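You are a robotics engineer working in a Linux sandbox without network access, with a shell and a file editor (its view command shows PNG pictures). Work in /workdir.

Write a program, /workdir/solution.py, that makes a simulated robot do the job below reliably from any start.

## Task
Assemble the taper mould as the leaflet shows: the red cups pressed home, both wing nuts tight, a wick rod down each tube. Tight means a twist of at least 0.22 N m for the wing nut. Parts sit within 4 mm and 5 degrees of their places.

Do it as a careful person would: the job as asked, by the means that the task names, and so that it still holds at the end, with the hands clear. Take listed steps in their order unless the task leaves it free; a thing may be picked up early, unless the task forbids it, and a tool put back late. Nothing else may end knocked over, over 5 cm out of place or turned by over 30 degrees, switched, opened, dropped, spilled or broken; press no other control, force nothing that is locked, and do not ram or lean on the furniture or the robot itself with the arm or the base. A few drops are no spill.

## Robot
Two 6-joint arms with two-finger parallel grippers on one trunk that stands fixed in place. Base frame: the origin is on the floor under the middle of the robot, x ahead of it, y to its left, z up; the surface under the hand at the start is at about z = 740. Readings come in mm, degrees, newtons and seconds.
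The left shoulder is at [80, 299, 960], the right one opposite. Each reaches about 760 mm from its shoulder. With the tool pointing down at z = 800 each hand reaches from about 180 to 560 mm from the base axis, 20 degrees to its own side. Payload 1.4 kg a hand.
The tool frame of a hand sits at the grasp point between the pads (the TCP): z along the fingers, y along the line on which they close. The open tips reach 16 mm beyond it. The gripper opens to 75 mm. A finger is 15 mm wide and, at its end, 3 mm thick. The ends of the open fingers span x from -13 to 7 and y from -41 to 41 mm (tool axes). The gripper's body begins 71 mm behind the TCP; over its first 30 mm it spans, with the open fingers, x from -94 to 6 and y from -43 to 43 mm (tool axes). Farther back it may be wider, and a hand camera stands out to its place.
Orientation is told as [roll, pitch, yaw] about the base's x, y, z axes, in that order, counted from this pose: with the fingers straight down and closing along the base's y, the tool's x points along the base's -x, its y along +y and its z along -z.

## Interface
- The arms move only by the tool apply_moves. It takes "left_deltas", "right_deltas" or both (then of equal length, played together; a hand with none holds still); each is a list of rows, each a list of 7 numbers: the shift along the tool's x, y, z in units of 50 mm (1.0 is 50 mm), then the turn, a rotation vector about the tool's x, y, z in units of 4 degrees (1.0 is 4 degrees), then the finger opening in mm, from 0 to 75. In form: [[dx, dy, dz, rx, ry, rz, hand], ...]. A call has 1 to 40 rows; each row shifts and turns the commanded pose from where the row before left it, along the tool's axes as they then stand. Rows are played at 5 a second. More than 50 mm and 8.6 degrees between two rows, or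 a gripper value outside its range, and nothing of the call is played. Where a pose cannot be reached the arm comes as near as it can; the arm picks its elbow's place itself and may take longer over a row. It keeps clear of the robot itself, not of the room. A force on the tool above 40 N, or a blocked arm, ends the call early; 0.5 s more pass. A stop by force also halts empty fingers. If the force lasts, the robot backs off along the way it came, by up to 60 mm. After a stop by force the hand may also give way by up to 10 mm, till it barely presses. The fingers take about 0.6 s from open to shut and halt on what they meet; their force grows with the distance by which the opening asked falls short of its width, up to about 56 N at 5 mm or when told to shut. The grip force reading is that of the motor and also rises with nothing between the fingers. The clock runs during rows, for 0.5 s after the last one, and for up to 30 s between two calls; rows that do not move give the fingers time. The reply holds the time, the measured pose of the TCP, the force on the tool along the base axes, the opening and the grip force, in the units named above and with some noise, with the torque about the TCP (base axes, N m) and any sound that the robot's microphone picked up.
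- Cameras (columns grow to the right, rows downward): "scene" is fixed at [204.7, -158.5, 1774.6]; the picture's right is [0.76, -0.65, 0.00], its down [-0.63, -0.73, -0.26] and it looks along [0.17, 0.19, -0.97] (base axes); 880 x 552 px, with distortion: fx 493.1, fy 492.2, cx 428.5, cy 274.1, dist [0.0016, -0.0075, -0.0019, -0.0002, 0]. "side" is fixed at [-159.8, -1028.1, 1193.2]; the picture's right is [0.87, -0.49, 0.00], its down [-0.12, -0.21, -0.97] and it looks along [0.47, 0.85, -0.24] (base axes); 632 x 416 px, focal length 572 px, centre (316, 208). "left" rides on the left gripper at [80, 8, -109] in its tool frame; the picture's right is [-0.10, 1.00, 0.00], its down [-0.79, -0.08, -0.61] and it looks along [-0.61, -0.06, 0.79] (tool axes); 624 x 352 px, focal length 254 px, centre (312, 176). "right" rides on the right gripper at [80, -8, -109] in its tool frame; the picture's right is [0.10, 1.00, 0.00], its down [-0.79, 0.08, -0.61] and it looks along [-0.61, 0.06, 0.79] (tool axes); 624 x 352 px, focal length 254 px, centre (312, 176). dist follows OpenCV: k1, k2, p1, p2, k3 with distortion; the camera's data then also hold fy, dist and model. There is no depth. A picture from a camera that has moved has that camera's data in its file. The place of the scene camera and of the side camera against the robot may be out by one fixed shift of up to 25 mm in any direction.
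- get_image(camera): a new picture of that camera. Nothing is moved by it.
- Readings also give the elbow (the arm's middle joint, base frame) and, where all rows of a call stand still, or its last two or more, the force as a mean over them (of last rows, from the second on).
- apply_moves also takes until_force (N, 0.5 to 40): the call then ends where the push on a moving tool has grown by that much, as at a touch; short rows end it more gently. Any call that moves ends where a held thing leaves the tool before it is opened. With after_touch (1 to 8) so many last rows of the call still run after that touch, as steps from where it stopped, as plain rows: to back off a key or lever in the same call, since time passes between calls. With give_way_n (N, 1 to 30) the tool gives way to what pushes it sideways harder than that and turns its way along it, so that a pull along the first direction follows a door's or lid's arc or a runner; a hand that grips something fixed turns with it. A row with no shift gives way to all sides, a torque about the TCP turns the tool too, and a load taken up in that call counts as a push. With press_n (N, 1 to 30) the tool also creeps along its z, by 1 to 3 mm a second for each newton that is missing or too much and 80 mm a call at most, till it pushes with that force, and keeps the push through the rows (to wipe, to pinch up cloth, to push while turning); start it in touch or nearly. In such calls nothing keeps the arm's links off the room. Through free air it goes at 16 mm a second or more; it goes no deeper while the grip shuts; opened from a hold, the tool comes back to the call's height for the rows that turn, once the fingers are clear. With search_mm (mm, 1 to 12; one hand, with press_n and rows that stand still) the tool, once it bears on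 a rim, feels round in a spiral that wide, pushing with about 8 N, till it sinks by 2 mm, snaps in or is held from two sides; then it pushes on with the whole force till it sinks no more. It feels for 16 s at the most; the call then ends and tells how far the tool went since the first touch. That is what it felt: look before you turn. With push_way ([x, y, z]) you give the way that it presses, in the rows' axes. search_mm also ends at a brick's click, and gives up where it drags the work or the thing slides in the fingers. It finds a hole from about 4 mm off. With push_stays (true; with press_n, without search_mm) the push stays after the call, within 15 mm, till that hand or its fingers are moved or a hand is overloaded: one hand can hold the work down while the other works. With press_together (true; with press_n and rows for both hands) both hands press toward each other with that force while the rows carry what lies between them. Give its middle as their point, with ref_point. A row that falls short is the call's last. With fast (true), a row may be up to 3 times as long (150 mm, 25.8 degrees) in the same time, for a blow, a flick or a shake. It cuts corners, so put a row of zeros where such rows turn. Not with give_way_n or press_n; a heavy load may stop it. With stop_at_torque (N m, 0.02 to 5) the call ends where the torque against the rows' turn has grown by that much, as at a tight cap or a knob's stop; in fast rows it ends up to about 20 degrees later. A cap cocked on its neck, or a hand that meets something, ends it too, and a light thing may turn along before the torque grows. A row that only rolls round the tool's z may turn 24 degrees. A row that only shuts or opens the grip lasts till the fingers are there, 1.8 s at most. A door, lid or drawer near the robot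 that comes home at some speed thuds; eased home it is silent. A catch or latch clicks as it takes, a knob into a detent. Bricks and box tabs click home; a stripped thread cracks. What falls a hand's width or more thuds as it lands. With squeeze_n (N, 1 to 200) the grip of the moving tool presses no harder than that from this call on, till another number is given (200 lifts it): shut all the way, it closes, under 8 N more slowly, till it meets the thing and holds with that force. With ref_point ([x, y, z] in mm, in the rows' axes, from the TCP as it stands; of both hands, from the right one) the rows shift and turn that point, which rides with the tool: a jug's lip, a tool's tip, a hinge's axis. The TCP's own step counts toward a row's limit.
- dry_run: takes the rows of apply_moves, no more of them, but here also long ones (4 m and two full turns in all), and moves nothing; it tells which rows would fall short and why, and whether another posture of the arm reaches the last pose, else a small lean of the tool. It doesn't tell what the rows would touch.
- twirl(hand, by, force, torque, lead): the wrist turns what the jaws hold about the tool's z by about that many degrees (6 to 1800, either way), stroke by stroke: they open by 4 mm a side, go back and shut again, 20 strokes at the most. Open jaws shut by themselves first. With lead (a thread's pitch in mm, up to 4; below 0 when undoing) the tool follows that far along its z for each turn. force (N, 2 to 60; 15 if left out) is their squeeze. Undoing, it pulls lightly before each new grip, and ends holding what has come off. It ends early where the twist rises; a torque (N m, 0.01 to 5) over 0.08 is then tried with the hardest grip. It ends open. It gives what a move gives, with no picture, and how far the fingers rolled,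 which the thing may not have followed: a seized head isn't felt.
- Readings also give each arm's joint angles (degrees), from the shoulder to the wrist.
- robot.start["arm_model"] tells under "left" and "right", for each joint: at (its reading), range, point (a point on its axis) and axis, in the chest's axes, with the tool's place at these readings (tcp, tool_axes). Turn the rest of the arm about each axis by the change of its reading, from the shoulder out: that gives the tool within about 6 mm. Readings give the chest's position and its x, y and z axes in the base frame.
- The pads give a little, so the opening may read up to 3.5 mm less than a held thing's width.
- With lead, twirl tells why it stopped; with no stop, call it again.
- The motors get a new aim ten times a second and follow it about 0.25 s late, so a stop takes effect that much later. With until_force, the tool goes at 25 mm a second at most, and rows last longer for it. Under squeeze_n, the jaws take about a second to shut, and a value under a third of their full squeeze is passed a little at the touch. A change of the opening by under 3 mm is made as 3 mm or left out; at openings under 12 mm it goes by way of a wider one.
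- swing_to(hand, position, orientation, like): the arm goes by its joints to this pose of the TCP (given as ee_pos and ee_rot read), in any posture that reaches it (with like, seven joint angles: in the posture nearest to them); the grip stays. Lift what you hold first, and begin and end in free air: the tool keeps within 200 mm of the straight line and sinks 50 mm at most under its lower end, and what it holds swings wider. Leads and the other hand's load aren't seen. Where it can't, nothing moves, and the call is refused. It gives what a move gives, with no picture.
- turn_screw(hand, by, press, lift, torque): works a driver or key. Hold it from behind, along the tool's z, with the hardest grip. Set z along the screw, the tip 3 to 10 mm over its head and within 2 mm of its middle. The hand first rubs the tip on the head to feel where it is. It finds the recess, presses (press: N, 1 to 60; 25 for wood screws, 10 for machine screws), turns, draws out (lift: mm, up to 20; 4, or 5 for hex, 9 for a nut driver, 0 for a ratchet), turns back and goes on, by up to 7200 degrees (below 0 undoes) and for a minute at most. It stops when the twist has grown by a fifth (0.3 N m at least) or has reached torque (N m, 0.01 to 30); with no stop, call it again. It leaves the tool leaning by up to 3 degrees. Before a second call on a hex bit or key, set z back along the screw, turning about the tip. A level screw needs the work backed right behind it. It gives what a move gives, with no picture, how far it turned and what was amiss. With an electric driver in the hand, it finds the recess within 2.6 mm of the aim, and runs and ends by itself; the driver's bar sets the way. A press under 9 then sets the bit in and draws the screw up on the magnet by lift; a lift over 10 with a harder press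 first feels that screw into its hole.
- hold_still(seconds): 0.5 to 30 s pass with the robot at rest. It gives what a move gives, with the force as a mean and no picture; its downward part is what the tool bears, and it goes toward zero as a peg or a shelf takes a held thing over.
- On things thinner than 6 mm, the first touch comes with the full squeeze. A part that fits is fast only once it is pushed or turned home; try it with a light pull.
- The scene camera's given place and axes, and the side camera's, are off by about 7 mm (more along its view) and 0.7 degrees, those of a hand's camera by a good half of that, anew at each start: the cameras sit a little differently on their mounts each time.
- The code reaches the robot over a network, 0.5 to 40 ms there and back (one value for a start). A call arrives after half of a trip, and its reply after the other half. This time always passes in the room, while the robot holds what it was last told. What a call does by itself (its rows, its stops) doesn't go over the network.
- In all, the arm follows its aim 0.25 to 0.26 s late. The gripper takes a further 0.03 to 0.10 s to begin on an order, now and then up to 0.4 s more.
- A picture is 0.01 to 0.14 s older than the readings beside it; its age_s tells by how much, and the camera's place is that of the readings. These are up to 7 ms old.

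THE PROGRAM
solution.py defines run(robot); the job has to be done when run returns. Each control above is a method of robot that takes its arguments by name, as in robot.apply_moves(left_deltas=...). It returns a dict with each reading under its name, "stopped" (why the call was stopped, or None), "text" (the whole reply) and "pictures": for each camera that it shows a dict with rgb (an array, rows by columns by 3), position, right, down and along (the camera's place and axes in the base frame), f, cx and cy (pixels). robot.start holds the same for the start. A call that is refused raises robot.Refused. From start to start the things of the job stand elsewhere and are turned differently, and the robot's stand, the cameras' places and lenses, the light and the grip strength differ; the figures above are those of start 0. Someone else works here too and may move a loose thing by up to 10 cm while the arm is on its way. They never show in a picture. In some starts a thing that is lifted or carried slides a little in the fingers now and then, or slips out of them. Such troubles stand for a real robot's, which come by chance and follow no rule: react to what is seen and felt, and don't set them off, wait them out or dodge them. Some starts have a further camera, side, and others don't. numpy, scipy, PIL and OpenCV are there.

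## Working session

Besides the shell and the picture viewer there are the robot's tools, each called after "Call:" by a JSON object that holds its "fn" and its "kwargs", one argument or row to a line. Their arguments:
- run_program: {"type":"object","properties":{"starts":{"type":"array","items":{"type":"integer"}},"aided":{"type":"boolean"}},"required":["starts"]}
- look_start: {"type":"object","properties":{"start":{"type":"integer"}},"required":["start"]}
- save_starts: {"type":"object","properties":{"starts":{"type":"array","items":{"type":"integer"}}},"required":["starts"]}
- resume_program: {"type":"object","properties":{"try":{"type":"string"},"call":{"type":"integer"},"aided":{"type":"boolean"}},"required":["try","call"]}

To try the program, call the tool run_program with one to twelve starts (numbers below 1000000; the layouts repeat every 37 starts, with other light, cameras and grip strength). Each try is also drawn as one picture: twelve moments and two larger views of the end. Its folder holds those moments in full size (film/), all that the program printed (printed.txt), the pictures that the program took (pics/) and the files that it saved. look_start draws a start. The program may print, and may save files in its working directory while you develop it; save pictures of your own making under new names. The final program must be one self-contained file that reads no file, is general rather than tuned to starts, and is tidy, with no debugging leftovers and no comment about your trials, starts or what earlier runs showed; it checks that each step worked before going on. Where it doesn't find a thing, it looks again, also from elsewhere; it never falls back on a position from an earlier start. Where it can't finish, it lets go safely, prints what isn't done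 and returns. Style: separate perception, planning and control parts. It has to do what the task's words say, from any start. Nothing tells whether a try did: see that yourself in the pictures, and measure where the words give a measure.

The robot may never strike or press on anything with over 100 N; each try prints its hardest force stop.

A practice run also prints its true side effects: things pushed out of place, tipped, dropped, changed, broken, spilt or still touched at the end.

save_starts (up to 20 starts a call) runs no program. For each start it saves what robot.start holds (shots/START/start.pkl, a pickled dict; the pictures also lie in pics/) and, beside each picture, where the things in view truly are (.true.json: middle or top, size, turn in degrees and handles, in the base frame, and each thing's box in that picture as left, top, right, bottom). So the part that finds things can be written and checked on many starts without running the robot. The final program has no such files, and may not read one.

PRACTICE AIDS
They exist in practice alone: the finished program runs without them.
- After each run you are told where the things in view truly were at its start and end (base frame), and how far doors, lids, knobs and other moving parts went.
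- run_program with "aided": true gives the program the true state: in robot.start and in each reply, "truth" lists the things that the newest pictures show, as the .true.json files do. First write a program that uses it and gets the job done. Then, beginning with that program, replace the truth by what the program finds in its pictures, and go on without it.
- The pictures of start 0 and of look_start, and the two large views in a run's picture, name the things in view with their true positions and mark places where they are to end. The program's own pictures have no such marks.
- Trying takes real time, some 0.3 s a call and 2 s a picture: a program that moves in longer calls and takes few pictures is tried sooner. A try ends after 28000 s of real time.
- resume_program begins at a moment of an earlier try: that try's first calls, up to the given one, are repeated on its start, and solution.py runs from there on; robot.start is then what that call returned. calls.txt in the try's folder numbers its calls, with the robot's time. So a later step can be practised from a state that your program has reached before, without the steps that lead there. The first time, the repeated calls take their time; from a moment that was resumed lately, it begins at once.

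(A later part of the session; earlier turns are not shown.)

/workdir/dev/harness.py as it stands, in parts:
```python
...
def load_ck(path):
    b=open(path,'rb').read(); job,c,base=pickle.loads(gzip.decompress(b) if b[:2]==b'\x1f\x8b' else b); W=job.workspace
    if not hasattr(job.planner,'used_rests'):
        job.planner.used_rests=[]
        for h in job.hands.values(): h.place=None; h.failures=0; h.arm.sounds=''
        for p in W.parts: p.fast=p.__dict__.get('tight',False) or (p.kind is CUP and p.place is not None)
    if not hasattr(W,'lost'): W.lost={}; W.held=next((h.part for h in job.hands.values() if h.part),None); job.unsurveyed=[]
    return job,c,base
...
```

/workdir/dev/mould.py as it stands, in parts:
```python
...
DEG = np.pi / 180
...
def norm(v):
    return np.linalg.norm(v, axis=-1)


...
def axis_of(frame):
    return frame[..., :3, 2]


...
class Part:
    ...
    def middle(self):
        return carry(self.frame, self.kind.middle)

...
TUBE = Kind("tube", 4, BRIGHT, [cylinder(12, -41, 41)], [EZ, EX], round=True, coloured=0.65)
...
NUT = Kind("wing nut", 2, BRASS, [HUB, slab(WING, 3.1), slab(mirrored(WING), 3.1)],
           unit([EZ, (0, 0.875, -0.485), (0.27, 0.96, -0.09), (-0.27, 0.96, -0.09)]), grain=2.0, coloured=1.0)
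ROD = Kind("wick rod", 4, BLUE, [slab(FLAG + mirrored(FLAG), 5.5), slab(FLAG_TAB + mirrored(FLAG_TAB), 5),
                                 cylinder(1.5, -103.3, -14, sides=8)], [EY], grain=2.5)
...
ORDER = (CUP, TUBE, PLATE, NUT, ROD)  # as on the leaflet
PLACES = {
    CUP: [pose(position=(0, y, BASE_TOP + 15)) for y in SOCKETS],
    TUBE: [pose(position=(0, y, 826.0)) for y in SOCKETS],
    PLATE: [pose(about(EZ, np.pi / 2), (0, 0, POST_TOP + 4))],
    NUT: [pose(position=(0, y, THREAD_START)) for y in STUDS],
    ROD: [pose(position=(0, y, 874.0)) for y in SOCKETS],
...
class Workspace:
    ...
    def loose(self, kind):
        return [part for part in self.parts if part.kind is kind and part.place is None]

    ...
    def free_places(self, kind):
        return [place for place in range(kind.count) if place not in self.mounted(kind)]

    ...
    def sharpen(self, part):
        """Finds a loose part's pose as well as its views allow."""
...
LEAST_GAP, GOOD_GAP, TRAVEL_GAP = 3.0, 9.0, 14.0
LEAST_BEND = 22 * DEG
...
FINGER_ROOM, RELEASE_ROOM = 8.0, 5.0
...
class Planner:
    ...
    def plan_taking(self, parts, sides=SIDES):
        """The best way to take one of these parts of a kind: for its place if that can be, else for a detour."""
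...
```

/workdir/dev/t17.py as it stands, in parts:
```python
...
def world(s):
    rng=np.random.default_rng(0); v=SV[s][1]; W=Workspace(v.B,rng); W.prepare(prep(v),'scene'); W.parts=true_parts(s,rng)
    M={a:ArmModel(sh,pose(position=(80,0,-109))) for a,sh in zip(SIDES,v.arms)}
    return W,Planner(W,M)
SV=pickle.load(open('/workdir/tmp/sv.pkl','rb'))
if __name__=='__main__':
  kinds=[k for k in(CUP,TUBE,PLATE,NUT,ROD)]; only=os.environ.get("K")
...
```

```bash
cd /workdir/dev; cat > t40.py <<'EOF'
"""which constraint blocks the hard cases"""
from t17 import *
import mould as M, harness as H
def case(s,kind,xy):
    W,P=world(s)
    for k in ORDER[:ORDER.index(kind)]:
        for p,i in zip(W.loose(k),W.free_places(k)): p.frame=PLACES[k][i]; p.place=i; p.fast=True
    t=min(W.loose(kind),key=lambda p:norm(p.middle[:2]-xy))
    for p,i in zip([p for p in W.loose(kind) if p is not t],range(4)): p.frame=PLACES[kind][i]; p.place=i; p.fast=True
    return W,P,t
def from_ck(run,kind):
    import glob
    f=max(glob.glob(f'/workdir/runs/{run}/ck/*.pkl'),key=lambda f:int(f.split('/')[-1][:-4])); j=H.load_ck(f)[0]
    return j.workspace,j.planner,j.workspace.loose(kind)
def cases():
    for s,k,xy in [(4,NUT,(46,-247)),(24,NUT,(89,-269)),(32,NUT,(121,-249)),(5,TUBE,(214,395)),(25,TUBE,(-191,185)),(33,TUBE,(219,254))]:
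        W,P,t=case(s,k,xy); yield s,W,P,t
    for run,k in [('025_start124',TUBE),('025_start122',TUBE),('025_start113',ROD),('025_start145',ROD)]:
        W,P,L=from_ck(run,k)
        for t in L: W.sharpen(t); yield run[-3:],W,P,t
if __name__=='__main__':
  for s,W,P,t in cases():
    o=f'{s} {t.kind.name} {t.middle} ax {axis_of(t.frame)*10} leaf {W.leaflet[0].min(0)[:2] if W.leaflet else None} plat {W.platform[:,0].max():.0f}:'
    for name,ch in [('none',{}),('gap',dict(LEAST_GAP=0.5)),('room',dict(FINGER_ROOM=4)),('bend',dict(LEAST_BEND=10*DEG)),('all',dict(LEAST_GAP=0.5,FINGER_ROOM=4,LEAST_BEND=10*DEG))]:
        old={k:getattr(M,k) for k in ch}; M.__dict__.update(ch); o+=f' {name} {P.plan_taking([t]).cost:.0f}'; M.__dict__.update(old)
    L=W.leaflet; W.leaflet=[]; o+=f' noleaf {P.plan_taking([t]).cost:.0f}'; W.leaflet=L
    print(o,flush=True)
EOF
OMP_NUM_THREADS=1 python3 t40.py; python3 - <<'EOF'
import cv2,numpy as np
ims=[]
for s in (5,25,33,13):
    im=cv2.imread(f'/workdir/shots/{s}/pics/000_scene.png'); ims.append(cv2.resize(im[40:400,150:600],None,fx=1.5,fy=1.5))
cv2.imwrite('/workdir/tmp/a.png',np.vstack([np.hstack(ims[:2]),np.hstack(ims[2:])]))
EOF
```

```text
4 wing nut [  46.3 -247.7  760.9] ax [-6.3 -6.1 -4.8] leaf [ 233.2 -170. ] plat -350: none inf gap 29 room 33 bend inf all 29 noleaf inf
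24 wing nut [  89.2 -269.8  760.9] ax [ 8.7 -0.8 -4.8] leaf [ 203.2 -202. ] plat -362: none inf gap 29 room inf bend 30 all 31 noleaf inf
32 wing nut [ 121.3 -249.4  760.9] ax [ 8.3 -2.8 -4.8] leaf [ 193.5 -313.6] plat -361: none inf gap 30 room inf bend inf all 31 noleaf inf
5 tube [214. 395. 752.] ax [ 0. 10.  0.] leaf [ 199.  -121.9] plat -299: none inf gap inf room inf bend inf all inf noleaf inf
25 tube [-191.  185.  752.] ax [-10.  -0.   0.] leaf [ 213.5 -290.5] plat -232: none inf gap inf room inf bend inf all inf noleaf inf
33 tube [219. 254. 752.] ax [10.  0.  0.] leaf [ 208.5 -201.6] plat -352: none inf gap inf room inf bend inf all inf noleaf inf
124 tube [-192.3  173.1  751.5] ax [-9.4 -3.4  0. ] leaf [ 199.  -128.2] plat -326: none inf gap inf room inf bend inf all inf noleaf inf
124 tube [-192.7  173.3  752. ] ax [-9.4 -3.4  0. ] leaf [ 199.  -128.2] plat -326: none inf gap inf room inf bend inf all inf noleaf inf
122 tube [ 77.2 112.4 764.4] ax [ 1.3 -9.9 -0.1] leaf [ 204.  -168.2] plat -245: none inf gap inf room inf bend inf all 21 noleaf inf
122 tube [101.3  71.8 793.9] ax [ 0. -0. 10.] leaf [ 204.  -168.2] plat -245: none 1 gap 0 room 2 bend 1 all 1 noleaf 1
113 wick rod [-167.2 -280.4  742.8] ax [-1.5  9.9  0. ] leaf [ 203.5 -329.6] plat -277: none inf gap inf room inf bend inf all inf noleaf inf
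145 wick rod [  86.6 -112.9  755.6] ax [-7.4  6.8 -0. ] leaf [ 193.5 -250.5] plat -336: none inf gap inf room inf bend inf all inf noleaf inf
```

View /workdir/tmp/a.png

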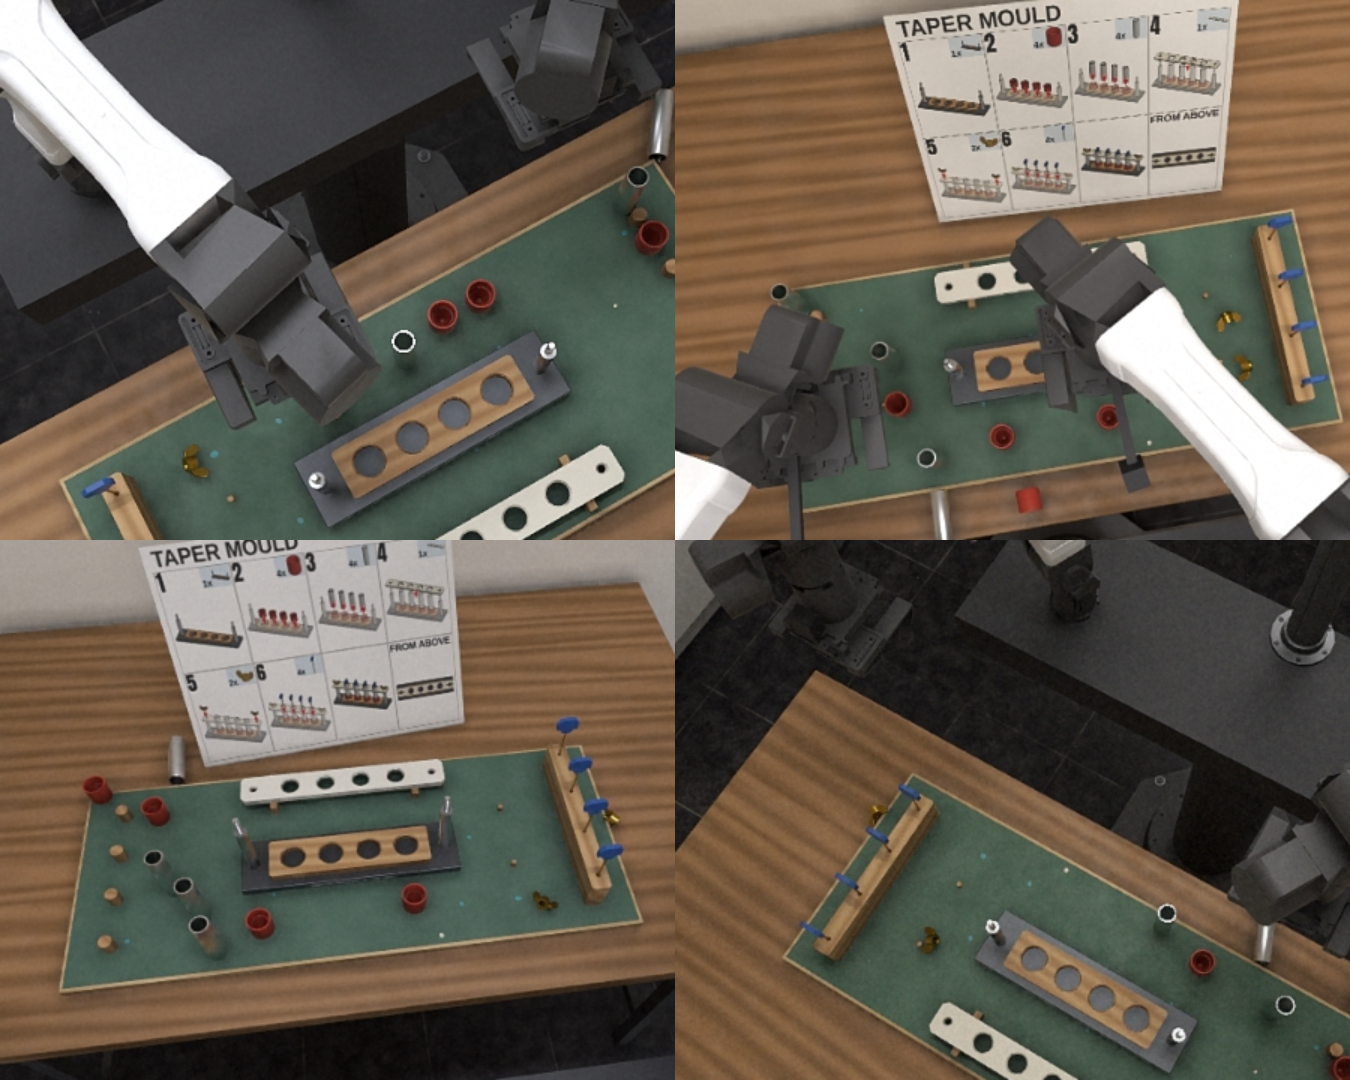

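```bash
cd /workdir/runs; for r in 025_*; do echo $r $(stat -c %y $r/views/000.pkl | cut -c12-19) $(stat -c %y $r/log.txt | cut -c12-19) $(tail -1 $r/log.txt) $(ls $r/views | wc -l); done; df -h /workdir | tail -1; du -sh /workdir/runs
```

```text
025_start111 19:56:41 20:50:18 701 1607 cpu 77 156
025_start112 19:56:49 20:43:11 574 1294 cpu 61 120
025_start113 19:56:27 20:54:53 790 1756 cpu 88 181
025_start114 19:56:44 20:53:56 702 1563 cpu 84 143
025_start117 19:56:41 20:54:07 701 1609 cpu 68 155
025_start118 19:56:26 20:16:49 420 680 cpu 51 94
025_start119 19:56:14 20:42:52 615 1372 cpu 71 130
025_start122 19:56:09 20:23:32 377 778 cpu 63 93
025_start124 19:56:27 20:16:48 359 767 cpu 82 89
025_start127 19:56:09 20:59:04 779 1726 cpu 84 172
025_start145 19:56:11 22:02:16 1069 2648 cpu 95 230
025_start146 19:56:35 20:47:55 744 1594 cpu 76 167
/dev/vda        252G   17G   65G  21% /
12G	/workdir/runs
```

```bash
cd /workdir; wc -l dev/src/*.py
```

```text
   130 dev/src/a_geometry.py
   175 dev/src/b_shapes.py
   163 dev/src/c_kinematics.py
   240 dev/src/d_edges.py
   106 dev/src/e_board.py
   357 dev/src/f_parts.py
   168 dev/src/g_workspace.py
   105 dev/src/h_clearance.py
   434 dev/src/i_plans.py
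   202 dev/src/m_arm.py
   232 dev/src/n_hand.py
    71 dev/src/o_nuts.py
   191 dev/src/p_job.py
  2574 total
```

```bash
cd /workdir/dev/src; cat a_geometry.py b_shapes.py c_kinematics.py
```

```text
"""Assembles the taper mould: cups, tubes, guide plate, wing nuts, wick rods, in the leaflet's order.

The parts of this file: geometry, kinematics, perception, planning, control, and the job itself.
Lengths are in mm and angles in radians. Unless a name says otherwise, places are told in the board's
frame: the origin lies under the middle of the mould base, y runs along the mould and z is the height
above the floor. A pose is a 4 x 4 matrix.
"""
import copy
from dataclasses import dataclass, field

import cv2
import numpy as np
from scipy.spatial import ConvexHull
from scipy.spatial.transform import Rotation

# ======================================================================================================
# Geometry
# ======================================================================================================

DEG = np.pi / 180
EX, EY, EZ = np.eye(3)


def norm(v):
    return np.linalg.norm(v, axis=-1)


def unit(v):
    v = np.asarray(v, float)
    return v / (norm(v)[..., None] + 1e-12)


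def angle_between(a, b):
    return np.arccos(np.clip((unit(a) * unit(b)).sum(-1), -1, 1))


def wrap(angle, period=2 * np.pi):
    return (angle + period / 2) % period - period / 2


def turn(vector):
    """Rotation matrices of rotation vectors."""
    vector = np.array(vector, float)
    return Rotation.from_rotvec(vector.reshape(-1, 3)).as_matrix().reshape(vector.shape[:-1] + (3, 3))


def turn_vector(matrix):
    return Rotation.from_matrix(np.array(matrix).reshape(-1, 3, 3)).as_rotvec().reshape(matrix.shape[:-2] + (3,))


def about(axis, angle):
    return turn(np.asarray(angle, float)[..., None] * axis)


def pose(rotation=np.eye(3), position=(0, 0, 0)):
    rotation, position = np.asarray(rotation, float), np.asarray(position, float)
    result = np.zeros(np.broadcast_shapes(rotation.shape[:-2], position.shape[:-1]) + (4, 4))
    result[..., :3, :3], result[..., :3, 3], result[..., 3, 3] = rotation, position, 1
    return result


def rot(frame):
    return frame[..., :3, :3]


def pos(frame):
    return frame[..., :3, 3]


def axis_of(frame):
    return frame[..., :3, 2]


def yaw_of(frame):
    return np.arctan2(frame[..., 1, 0], frame[..., 0, 0])


def invert(frame):
    back = np.swapaxes(rot(frame), -1, -2)
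    return pose(back, -(back @ pos(frame)[..., None])[..., 0])


def carry(frame, points):
    """Points given in a frame, told in the frame's parent."""
    points = np.asarray(points, float)
    if points.ndim == 1:
        return rot(frame) @ points + pos(frame)
    return points @ np.swapaxes(rot(frame), -1, -2) + pos(frame)[..., None, :]


def shifted(frame, shift):
    return pose(rot(frame), pos(frame) + shift)


def nudged(frame, step):
    """A frame shifted by step[:3] and turned about its own origin by step[3:], along the parent's axes."""
    return pose(turn(step[..., 3:]) @ rot(frame), pos(frame) + step[..., :3])


def difference(a, b):
    """The step that nudges frame b onto frame a."""
    return np.concatenate([pos(a) - pos(b), turn_vector(rot(a) @ np.swapaxes(rot(b), -1, -2))], -1)


def blend(a, b, share):
    return nudged(a, np.asarray(share, float)[..., None] * difference(b, a))


def swing(a, b):
    """The shortest rotation that takes direction a to direction b."""
    normal = np.cross(unit(a), unit(b))
    if norm(normal) < 1e-9:
        normal = np.cross(a, EX if abs(unit(a)[0]) < 0.9 else EY)
    return turn(unit(normal) * angle_between(a, b))


def heading(angle):
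    angle = np.asarray(angle, float)
    return np.stack([np.cos(angle), np.sin(angle), np.zeros_like(angle)], -1)


def grid(*axes):
    """All combinations of the values, as one flat array for each axis."""
    return [a.ravel() for a in np.meshgrid(*axes, indexing="ij")]


def corners(low, high):
    return np.stack(grid(*zip(low, high)), 1).astype(float)


# ======================================================================================================
# Shapes: the board, the parts and the hand, as convex pieces given by their vertices
# ======================================================================================================


def cylinder(radius, low, high, centre=(0, 0), sides=32):
    ring = radius * heading(np.arange(sides) * 2 * np.pi / sides) + (*centre, 0)
    return np.r_[ring + low * EZ, ring + high * EZ]


def slab(outline, thickness):
    """A flat piece with this outline in x and z."""
    return np.array([(x, y, z) for x, z in outline for y in (-thickness / 2, thickness / 2)], float)


def mirrored(outline):
    return [(-x, z) for x, z in outline]


def faces(piece):
    """The planes round a piece; a point's height over them is negative inside."""
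    return np.unique(ConvexHull(piece).equations.round(4), axis=0)


def skin(pieces, step):
    """Points that lie about a step apart just under the surface."""
    points = []
    for piece in pieces:
        low, high, planes = piece.min(0), piece.max(0), faces(piece)
        counts = np.ceil((high - low) / step)
        inner = np.stack(grid(*(a + (np.arange(n) + 0.5) * (b - a) / n for a, b, n in zip(low, high, counts))), 1)
        height = (inner @ planes[:, :3].T + planes[:, 3]).max(1)
        points.append(inner[(height <= 0) & (height > -step)])
    return np.concatenate(points)


def wireframe(pieces, step):
    """Points along the edges of the pieces, at most a step apart."""
    points = []
    for piece in pieces:
        hull = ConvexHull(piece)
        for face, (triangle, neighbours) in enumerate(zip(hull.simplices, hull.neighbors)):
            for corner, other in enumerate(neighbours):
                if other > face and norm(hull.equations[face] - hull.equations[other]) > 1e-6:
                    a, b = piece[np.delete(triangle, corner)]
                    points.append(np.linspace(a, b, int(norm(b - a) / step) + 2))
    return np.unique(np.concatenate(points).round(2), axis=0)


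def bounds(pieces, margin=0.0):
    return np.array([(piece.min(0) - margin, piece.max(0) + margin) for piece in pieces]).reshape(-1, 2, 3)


TABLE_TOP, MAT_TOP, BASE_TOP, BLOCK_TOP, POST_TOP, STUD_TOP = 740.0, 753.0, 767.0, 777.0, 845.0, 871.0
THREAD_START, THREAD_END, THREAD_PITCH = 866.0, 858.3, 1.25  # heights of a nut's hub
SOCKETS, STUDS, RACK_HOLES = (-78.0, -26.0, 26.0, 78.0), (-132.0, 132.0), (-96.0, -26.0, 44.0, 116.0)
BOARD = corners((-150, -380, TABLE_TOP), (170, 380, MAT_TOP))
MAT = corners((-145, -375, TABLE_TOP), (165, 375, MAT_TOP - 0.8))
BASE = corners((-39.6, -149.6, MAT_TOP), (39.6, 149.6, BASE_TOP - 0.8))
BLOCK = corners((-28, -110, BASE_TOP), (28, 110, BLOCK_TOP))
RACK = corners((-114.7, -333, MAT_TOP), (129.7, -307, 798))
RESTS = [corners((94, y - 5, MAT_TOP), (160, y + 5, 767)) for y in (-102, 102)]
PEGS = [(x, 320, 8.5, 772) for x in (-95, -25, 45, 115)] + [(x, -225, 3, 762) for x in (-39, 59)]
POSTS = [cylinder(radius, BASE_TOP, top, (0, y), 12) for y in STUDS for radius, top in ((8, POST_TOP), (4, STUD_TOP))]

# Colour contrasts: weights of log R, G, B whose sum is lower on the thing than round it.
GREEN, OFF_GREEN, RED, BLUE = (2, -2, 0), (-1, 2, -1), (-1, 1, 0), (1, 0, -1)
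BRASS, WOOD, DARK, BRIGHT = (-0.5, -0.5, 1), (-2, 2, 0), (0.4, 0.4, 0.4), (0, 0, -0.8)
LIT_WOOD, HOLE_IN_WOOD, MIRROR = (-0.8, 0, 0), (0.8, 0, 0), (0, 0, -1.2)


@dataclass(eq=False)
class Kind:
    """A kind of part. Its z is the axis that points up in the finished mould."""

    name: str
    count: int
    colour: tuple
    pieces: list
    rests: list  # the directions of the part that can point up when it lies on something level
    round: bool = False  # alike at any turn about z; the others are alike after half a turn
    grain: float = 3.0  # the size of the smallest features that tell its pose
    coloured: float = 0.94  # the share of its width that shows its colour; a tube's sides mirror the table

    def __post_init__(self):
        self.vertices = np.concatenate(self.pieces)
        shown = [piece * (self.coloured, self.coloured, 1) for piece in self.pieces]
        self.skin = skin(shown, 0.7 * self.grain).astype(np.float32)
        self.wires = wireframe(self.pieces, 6).astype(np.float32)
        self.middle = self.skin.mean(0)
        self.radius = norm(self.vertices - self.middle).max()


@dataclass(eq=False)
class Part:
    kind: Kind
    frame: np.ndarray
    views: list = field(default_factory=list)  # the latest pictures that show it where it is
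    place: int = None  # the number of its place, once it is in the mould
    sharp: bool = False  # whether its pose has been fitted to these views
    assurance: float = 0.0  # how sure it is which end of a cup is the open one, up to 1
    fast: bool = False  # whether a cup has been pressed home, or a nut tightened

    @property
    def slack(self):
        return self.place is not None and self.kind in (CUP, NUT) and not self.fast

    @property
    def middle(self):
        return carry(self.frame, self.kind.middle)

    @property
    def pieces(self):
        return [carry(self.frame, piece) for piece in self.kind.pieces]

    @property
    def tilt(self):
        return angle_between(axis_of(self.frame), EZ)


WING = [(7.9, -2.9), (14.9, 0.2), (18.95, 8.1), (17, 15.4), (11.7, 14.2), (7.3, 6.2)]
HUB = np.r_[cylinder(8.4, -5.3, 0, sides=20)[:20], cylinder(7.2, 0, 6.3, sides=20)[20:]]
FLAG, FLAG_TAB = [(14.9, -7), (14.9, 4.6), (9, 10.65)], [(10.6, -7), (4.9, -14.3)]
PLATE_OUTLINE = [(i * x, j * y) for x, y in ((150, 17), (145, 22)) for i in (-1, 1) for j in (-1, 1)]

CUP = Kind("cup", 4, RED, [cylinder(16, -15, 15)], [EZ, EX], round=True)
TUBE = Kind("tube", 4, BRIGHT, [cylinder(12, -41, 41)], [EZ, EX], round=True, coloured=0.65)
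PLATE = Kind("guide plate", 1, BRIGHT, [np.array([(x, y, z) for x, y in PLATE_OUTLINE for z in (-4.0, 4.0)])], [EZ],
             grain=8.0, coloured=1.0)
NUT = Kind("wing nut", 2, BRASS, [HUB, slab(WING, 3.1), slab(mirrored(WING), 3.1)],
           unit([EZ, (0, 0.875, -0.485), (0.27, 0.96, -0.09), (-0.27, 0.96, -0.09)]), grain=2.0, coloured=1.0)
ROD = Kind("wick rod", 4, BLUE, [slab(FLAG + mirrored(FLAG), 5.5), slab(FLAG_TAB + mirrored(FLAG_TAB), 5),
                                 cylinder(1.5, -103.3, -14, sides=8)], [EY], grain=2.5)
KINDS = (PLATE, CUP, ROD, NUT, TUBE)
ORDER = (CUP, TUBE, PLATE, NUT, ROD)  # as on the leaflet
PLACES = {
    CUP: [pose(position=(0, y, BASE_TOP + 15)) for y in SOCKETS],
    TUBE: [pose(position=(0, y, 826.0)) for y in SOCKETS],
    PLATE: [pose(about(EZ, np.pi / 2), (0, 0, POST_TOP + 4))],
    NUT: [pose(position=(0, y, THREAD_START)) for y in STUDS],
    ROD: [pose(position=(0, y, 874.0)) for y in SOCKETS],
}

# A finger by its levels from the tip on: z, the x of its back, its thickness. Its front is flat.
FINGER_LEVELS = ((16, -3, 2.5), (12.5, -7.5, 3), (-12, -30, 7.5), (-50, -64, 25), (-71, -88, 25))
FINGER_FRONT = 6.0
FINGER_PAD = np.array([(x, 0, z) for z, back, _ in FINGER_LEVELS[:3] for x in (back, FINGER_FRONT)])
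FINGER_OUTLINE = np.array([(6.18, 21.56, -46), (6.09, 7.54, -12.35), (5.8, 2.94, 14.57), (5.3, 0.35, 16.48),
                           (-7.43, -0.46, 12.56), (-44.06, 1.66, -28)])
HAND_BODY = [corners((-94, -43, -90), (6, 43, -68)), cylinder(32, -196, -90, (-44, 0), 10)]
WIDE_OPEN = 75.0


def finger_pieces(opening):
    return [np.array([(x, side * (opening / 2 + y), z) for z, back, thickness in levels
                      for x in (back, FINGER_FRONT) for y in (0, thickness)])
            for side in (1, -1) for levels in (FINGER_LEVELS[:3], FINGER_LEVELS[2:])]


def hand_pieces(opening):
    return finger_pieces(opening) + HAND_BODY


def camera_pieces(seat):
    housing = carry(seat, corners((-14, -14, -26), (14, 14, 1)))
    return [housing, np.r_[corners((-20, -7, -124), (-18, 7, -108)), carry(seat, corners((-7, 0, -26), (7, 8, -12)))]]


PLATFORM = corners((-250, -420, 810), (160, 420, 893))


def link_pieces(shoulder, points):
    """Rough boxes round the arm's links, from the points of its joints."""
    cube, joints = corners((-38, -38, -38), (38, 38, 38)), carry(shoulder, points)
    return [np.r_[cube + a, cube + b] for a, b in zip(joints[1:4], joints[2:5])] + [1.6 * cube + joints[4]]
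# ======================================================================================================
# Kinematics
# ======================================================================================================
# Joints are counted alike for both arms: azimuth, shoulder, elbow, wrist pitch, wrist lean, roll. At zero
# the upper arm stands upright, the forearm points ahead and the fingers point down.

SIDES = {"left": 1, "right": -1}
SHOULDER_OFFSET, UPPER_ARM, FOREARM, WRIST_LINK = 20.0, 264.0, 252.24, 74.0
WRIST_TO_TCP = np.array([44.0, 0.0, 166.3])
FINGERS_DOWN = np.diag([-1.0, 1.0, -1.0])
JOINT_ZERO = np.array([0, 0, 103.76, 76.24, 90, 0]) * DEG
JOINT_LOW = np.array([-148, -88, 2, -88, 2, -118]) * DEG - JOINT_ZERO
JOINT_HIGH = np.array([148, 118, 175, 88, 178, 118]) * DEG - JOINT_ZERO
LINK_WEIGHTS = np.array([1.4, 1.0, 0.45, 0.4, 0.7]) * 9.81e-3


def shoulder_frame(side):
    return pose(position=(60, 300 * SIDES[side], 960))


def read_pose(position, angles):
    return pose(Rotation.from_euler("xyz", angles, degrees=True).as_matrix() @ FINGERS_DOWN, position)


def pose_angles(frame):
    return Rotation.from_matrix(rot(frame) @ FINGERS_DOWN).as_euler("xyz", degrees=True)


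def read_joints(side, angles):
    mirror = SIDES[side]
    return (np.delete(angles, 2) * DEG - JOINT_ZERO) * [-mirror, 1, 1, 1, mirror, mirror]


def chain(joints):
    """Points and axes of the six joints, and the tool's pose, in the shoulder's frame."""
    azimuth, shoulder, elbow, pitch, lean, roll = np.moveaxis(joints, -1, 0)
    plane = about(EZ, azimuth)
    upper, fore, link = (plane @ about(EY, a) for a in (shoulder, shoulder + elbow, shoulder + elbow + pitch))
    tool = link @ about(EX, lean) @ about(EZ, roll) @ FINGERS_DOWN
    points = np.cumsum([0 * plane[..., 0], SHOULDER_OFFSET * plane[..., 0], UPPER_ARM * upper[..., 2],
                        FOREARM * fore[..., 0], -WRIST_LINK * link[..., 2], 0 * plane[..., 0]], 0)
    axes = [plane[..., 2], plane[..., 1], plane[..., 1], plane[..., 1], link[..., 0], -tool[..., 2]]
    return np.moveaxis(points, 0, -2), np.stack(axes, -2), pose(tool, points[-1] + tool @ WRIST_TO_TCP)


def forward(joints):
    return chain(joints)[2]


def inverse(tool):
    """Joints for tool poses in the shoulder's frame, and how much farther the arm could stretch."""
    wrist = pos(tool) - rot(tool) @ WRIST_TO_TCP
    azimuth = np.arctan2(wrist[..., 1], wrist[..., 0])
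    m = about(EZ, -azimuth) @ rot(tool) @ FINGERS_DOWN
    pitch = np.arctan2(m[..., 0, 2], m[..., 2, 2])
    out = norm(wrist[..., :2]) - SHOULDER_OFFSET + WRIST_LINK * np.sin(pitch)
    up = wrist[..., 2] + WRIST_LINK * np.cos(pitch)
    span = np.hypot(out, up)
    bend = np.arccos(np.clip((span ** 2 - UPPER_ARM ** 2 - FOREARM ** 2) / (2 * UPPER_ARM * FOREARM), -1, 1))
    shoulder = np.arctan2(out, up) - np.arctan2(FOREARM * np.sin(bend), UPPER_ARM + FOREARM * np.cos(bend))
    elbow = bend - np.pi / 2
    joints = [azimuth, shoulder, elbow, pitch - shoulder - elbow, -np.arcsin(np.clip(m[..., 1, 2], -1, 1)),
              np.arctan2(m[..., 1, 0], m[..., 1, 1])]
    return np.stack(joints, -1), UPPER_ARM + FOREARM - span


def jacobian(joints, point=(0, 0, 0)):
    """Shift of a point that rides with the tool, and the tool's turn, for each joint (6 x 6)."""
    points, axes, tool = chain(joints)
    lever = carry(tool, point)[..., None, :] - points
    return np.swapaxes(np.concatenate([np.cross(axes, lever), axes], -1), -1, -2)


def gravity_torques(joints):
    """The torque in N m that the arm's own weight puts on each joint."""
    points, axes, tool = chain(joints)
    hand = points[..., 4:5, :] + (rot(tool) @ (5, 0, 70))[..., None, :]
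    centres = np.concatenate([(points[..., 1:4, :] + points[..., 2:5, :]) / 2, points[..., 4:5, :], hand], -2)
    beyond = np.arange(5) >= np.array([0, 0, 1, 2, 4, 4])[:, None]
    levers = ((centres[..., None, :, :] - points[..., None, :]) * (beyond * LINK_WEIGHTS)[..., None]).sum(-2)
    return (np.cross(levers, -EZ) * axes).sum(-1)


class ArmModel:
    """Where an arm and its camera truly are for given readings; learnt from sightings of the board.

    The unknowns are the shoulder's pose, the joints' offsets, their sag under the arm's weight, their play
    (which takes the side of the last motion), and the camera's seat on the hand.
    """

    BASE, OFFSET, SAG, PLAY, SEAT = (slice(i, i + 6) for i in range(0, 30, 6))
    EXPECTED = np.r_[0, 0, 0, np.r_[0, -0.8, 0, np.zeros(6), 0, 0.04, 0.03, 0.5, 0.15, 0.05,
                                    -0.16, -0.045, -0.02, -0.015, -0.05, -0.04] * DEG, np.zeros(6)]
    SPREAD = np.r_[18, 18, 8, np.r_[0.6, 0.6, 1.0, 1.5, 1.0, 1.0, 2.5, 2.5, 3.0, 0.01, 0.04, 0.04, 0.25, 0.3, 0.3,
                                    0.03, 0.02, 0.03, 0.03, 0.03, 0.04] * DEG, 4, 4, 4, np.full(3, 0.45 * DEG)]
    UNEXPLAINED = np.diag(np.r_[np.full(3, 0.35), np.full(3, 0.06 * DEG)] ** 2)

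    def __init__(self, shoulder, camera_seat):
        self.nominal_shoulder, self.nominal_seat = shoulder, camera_seat
        self.values, self.covariance = self.EXPECTED.copy(), np.diag(self.SPREAD ** 2)
        self.sightings, self.seat_sightings = [], []

    def shoulder(self, values=None):
        return nudged(self.nominal_shoulder, (self.values if values is None else values)[..., self.BASE])

    def seat(self, values=None):
        return nudged(self.nominal_seat, (self.values if values is None else values)[..., self.SEAT])

    def joint_errors(self, joints, sides, values=None):
        v = self.values if values is None else values
        return v[..., self.OFFSET] + v[..., self.SAG] * gravity_torques(joints) + v[..., self.PLAY] * sides

    def tool(self, joints, sides=0.0, values=None):
        return self.shoulder(values) @ forward(joints + self.joint_errors(joints, sides, values))

    def camera(self, joints, sides, values=None):
        return self.tool(joints, sides, values) @ self.seat(values)

    def solve(self, tool):
        """The joint readings at which the tool truly has these poses, and the stretch that is left."""
        joints, stretch = inverse(invert(self.shoulder()) @ tool)
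        return joints - self.joint_errors(joints, 0.0), stretch

    def _camera_slopes(self, joints, sides):
        steps = np.diag(self.SPREAD * 1e-3)
        moved = self.camera(joints[..., None, :], sides[..., None, :], self.values + steps)
        change = difference(moved, self.camera(joints, sides)[..., None, :, :]) / np.diag(steps)[:, None]
        return np.swapaxes(change, -1, -2)

    def camera_doubt(self, joints, sides):
        slopes = self._camera_slopes(joints, sides)
        return slopes @ self.covariance @ slopes.T + self.UNEXPLAINED

    def learn_seat(self, seat, information):
        self.seat_sightings.append((seat, information))
        self._refit()

    def learn(self, joints, sides, camera, information):
        weight = np.linalg.solve(np.eye(6) + information @ self.UNEXPLAINED, information)
        self.sightings.append((joints, sides, camera, weight))
        del self.sightings[12:-48]
        self._refit()

    def _refit(self):
        for _ in range(3):
            normal = np.diag(self.SPREAD ** -2.0)
            pull = normal @ (self.EXPECTED - self.values)
            for seat, information in self.seat_sightings:
                weight = information / len(self.seat_sightings)
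                normal[self.SEAT, self.SEAT] += weight
                pull[self.SEAT] += weight @ difference(seat, self.seat())
            if self.sightings:
                joints, sides, cameras, weights = map(np.array, zip(*self.sightings))
                slopes, errors = self._camera_slopes(joints, sides), difference(cameras, self.camera(joints, sides))
                misfit = np.einsum("ni,nij,nj->n", errors, weights, errors)
                weights = weights / (1 + misfit / (20 + 3 * np.median(misfit)))[:, None, None]
                weighted = np.swapaxes(slopes, 1, 2) @ weights
                normal += (weighted @ slopes).sum(0)
                pull += (weighted @ errors[..., None]).sum(0)[:, 0]
            self.covariance = np.linalg.inv(normal)
            self.values = self.values + self.covariance @ pull
```

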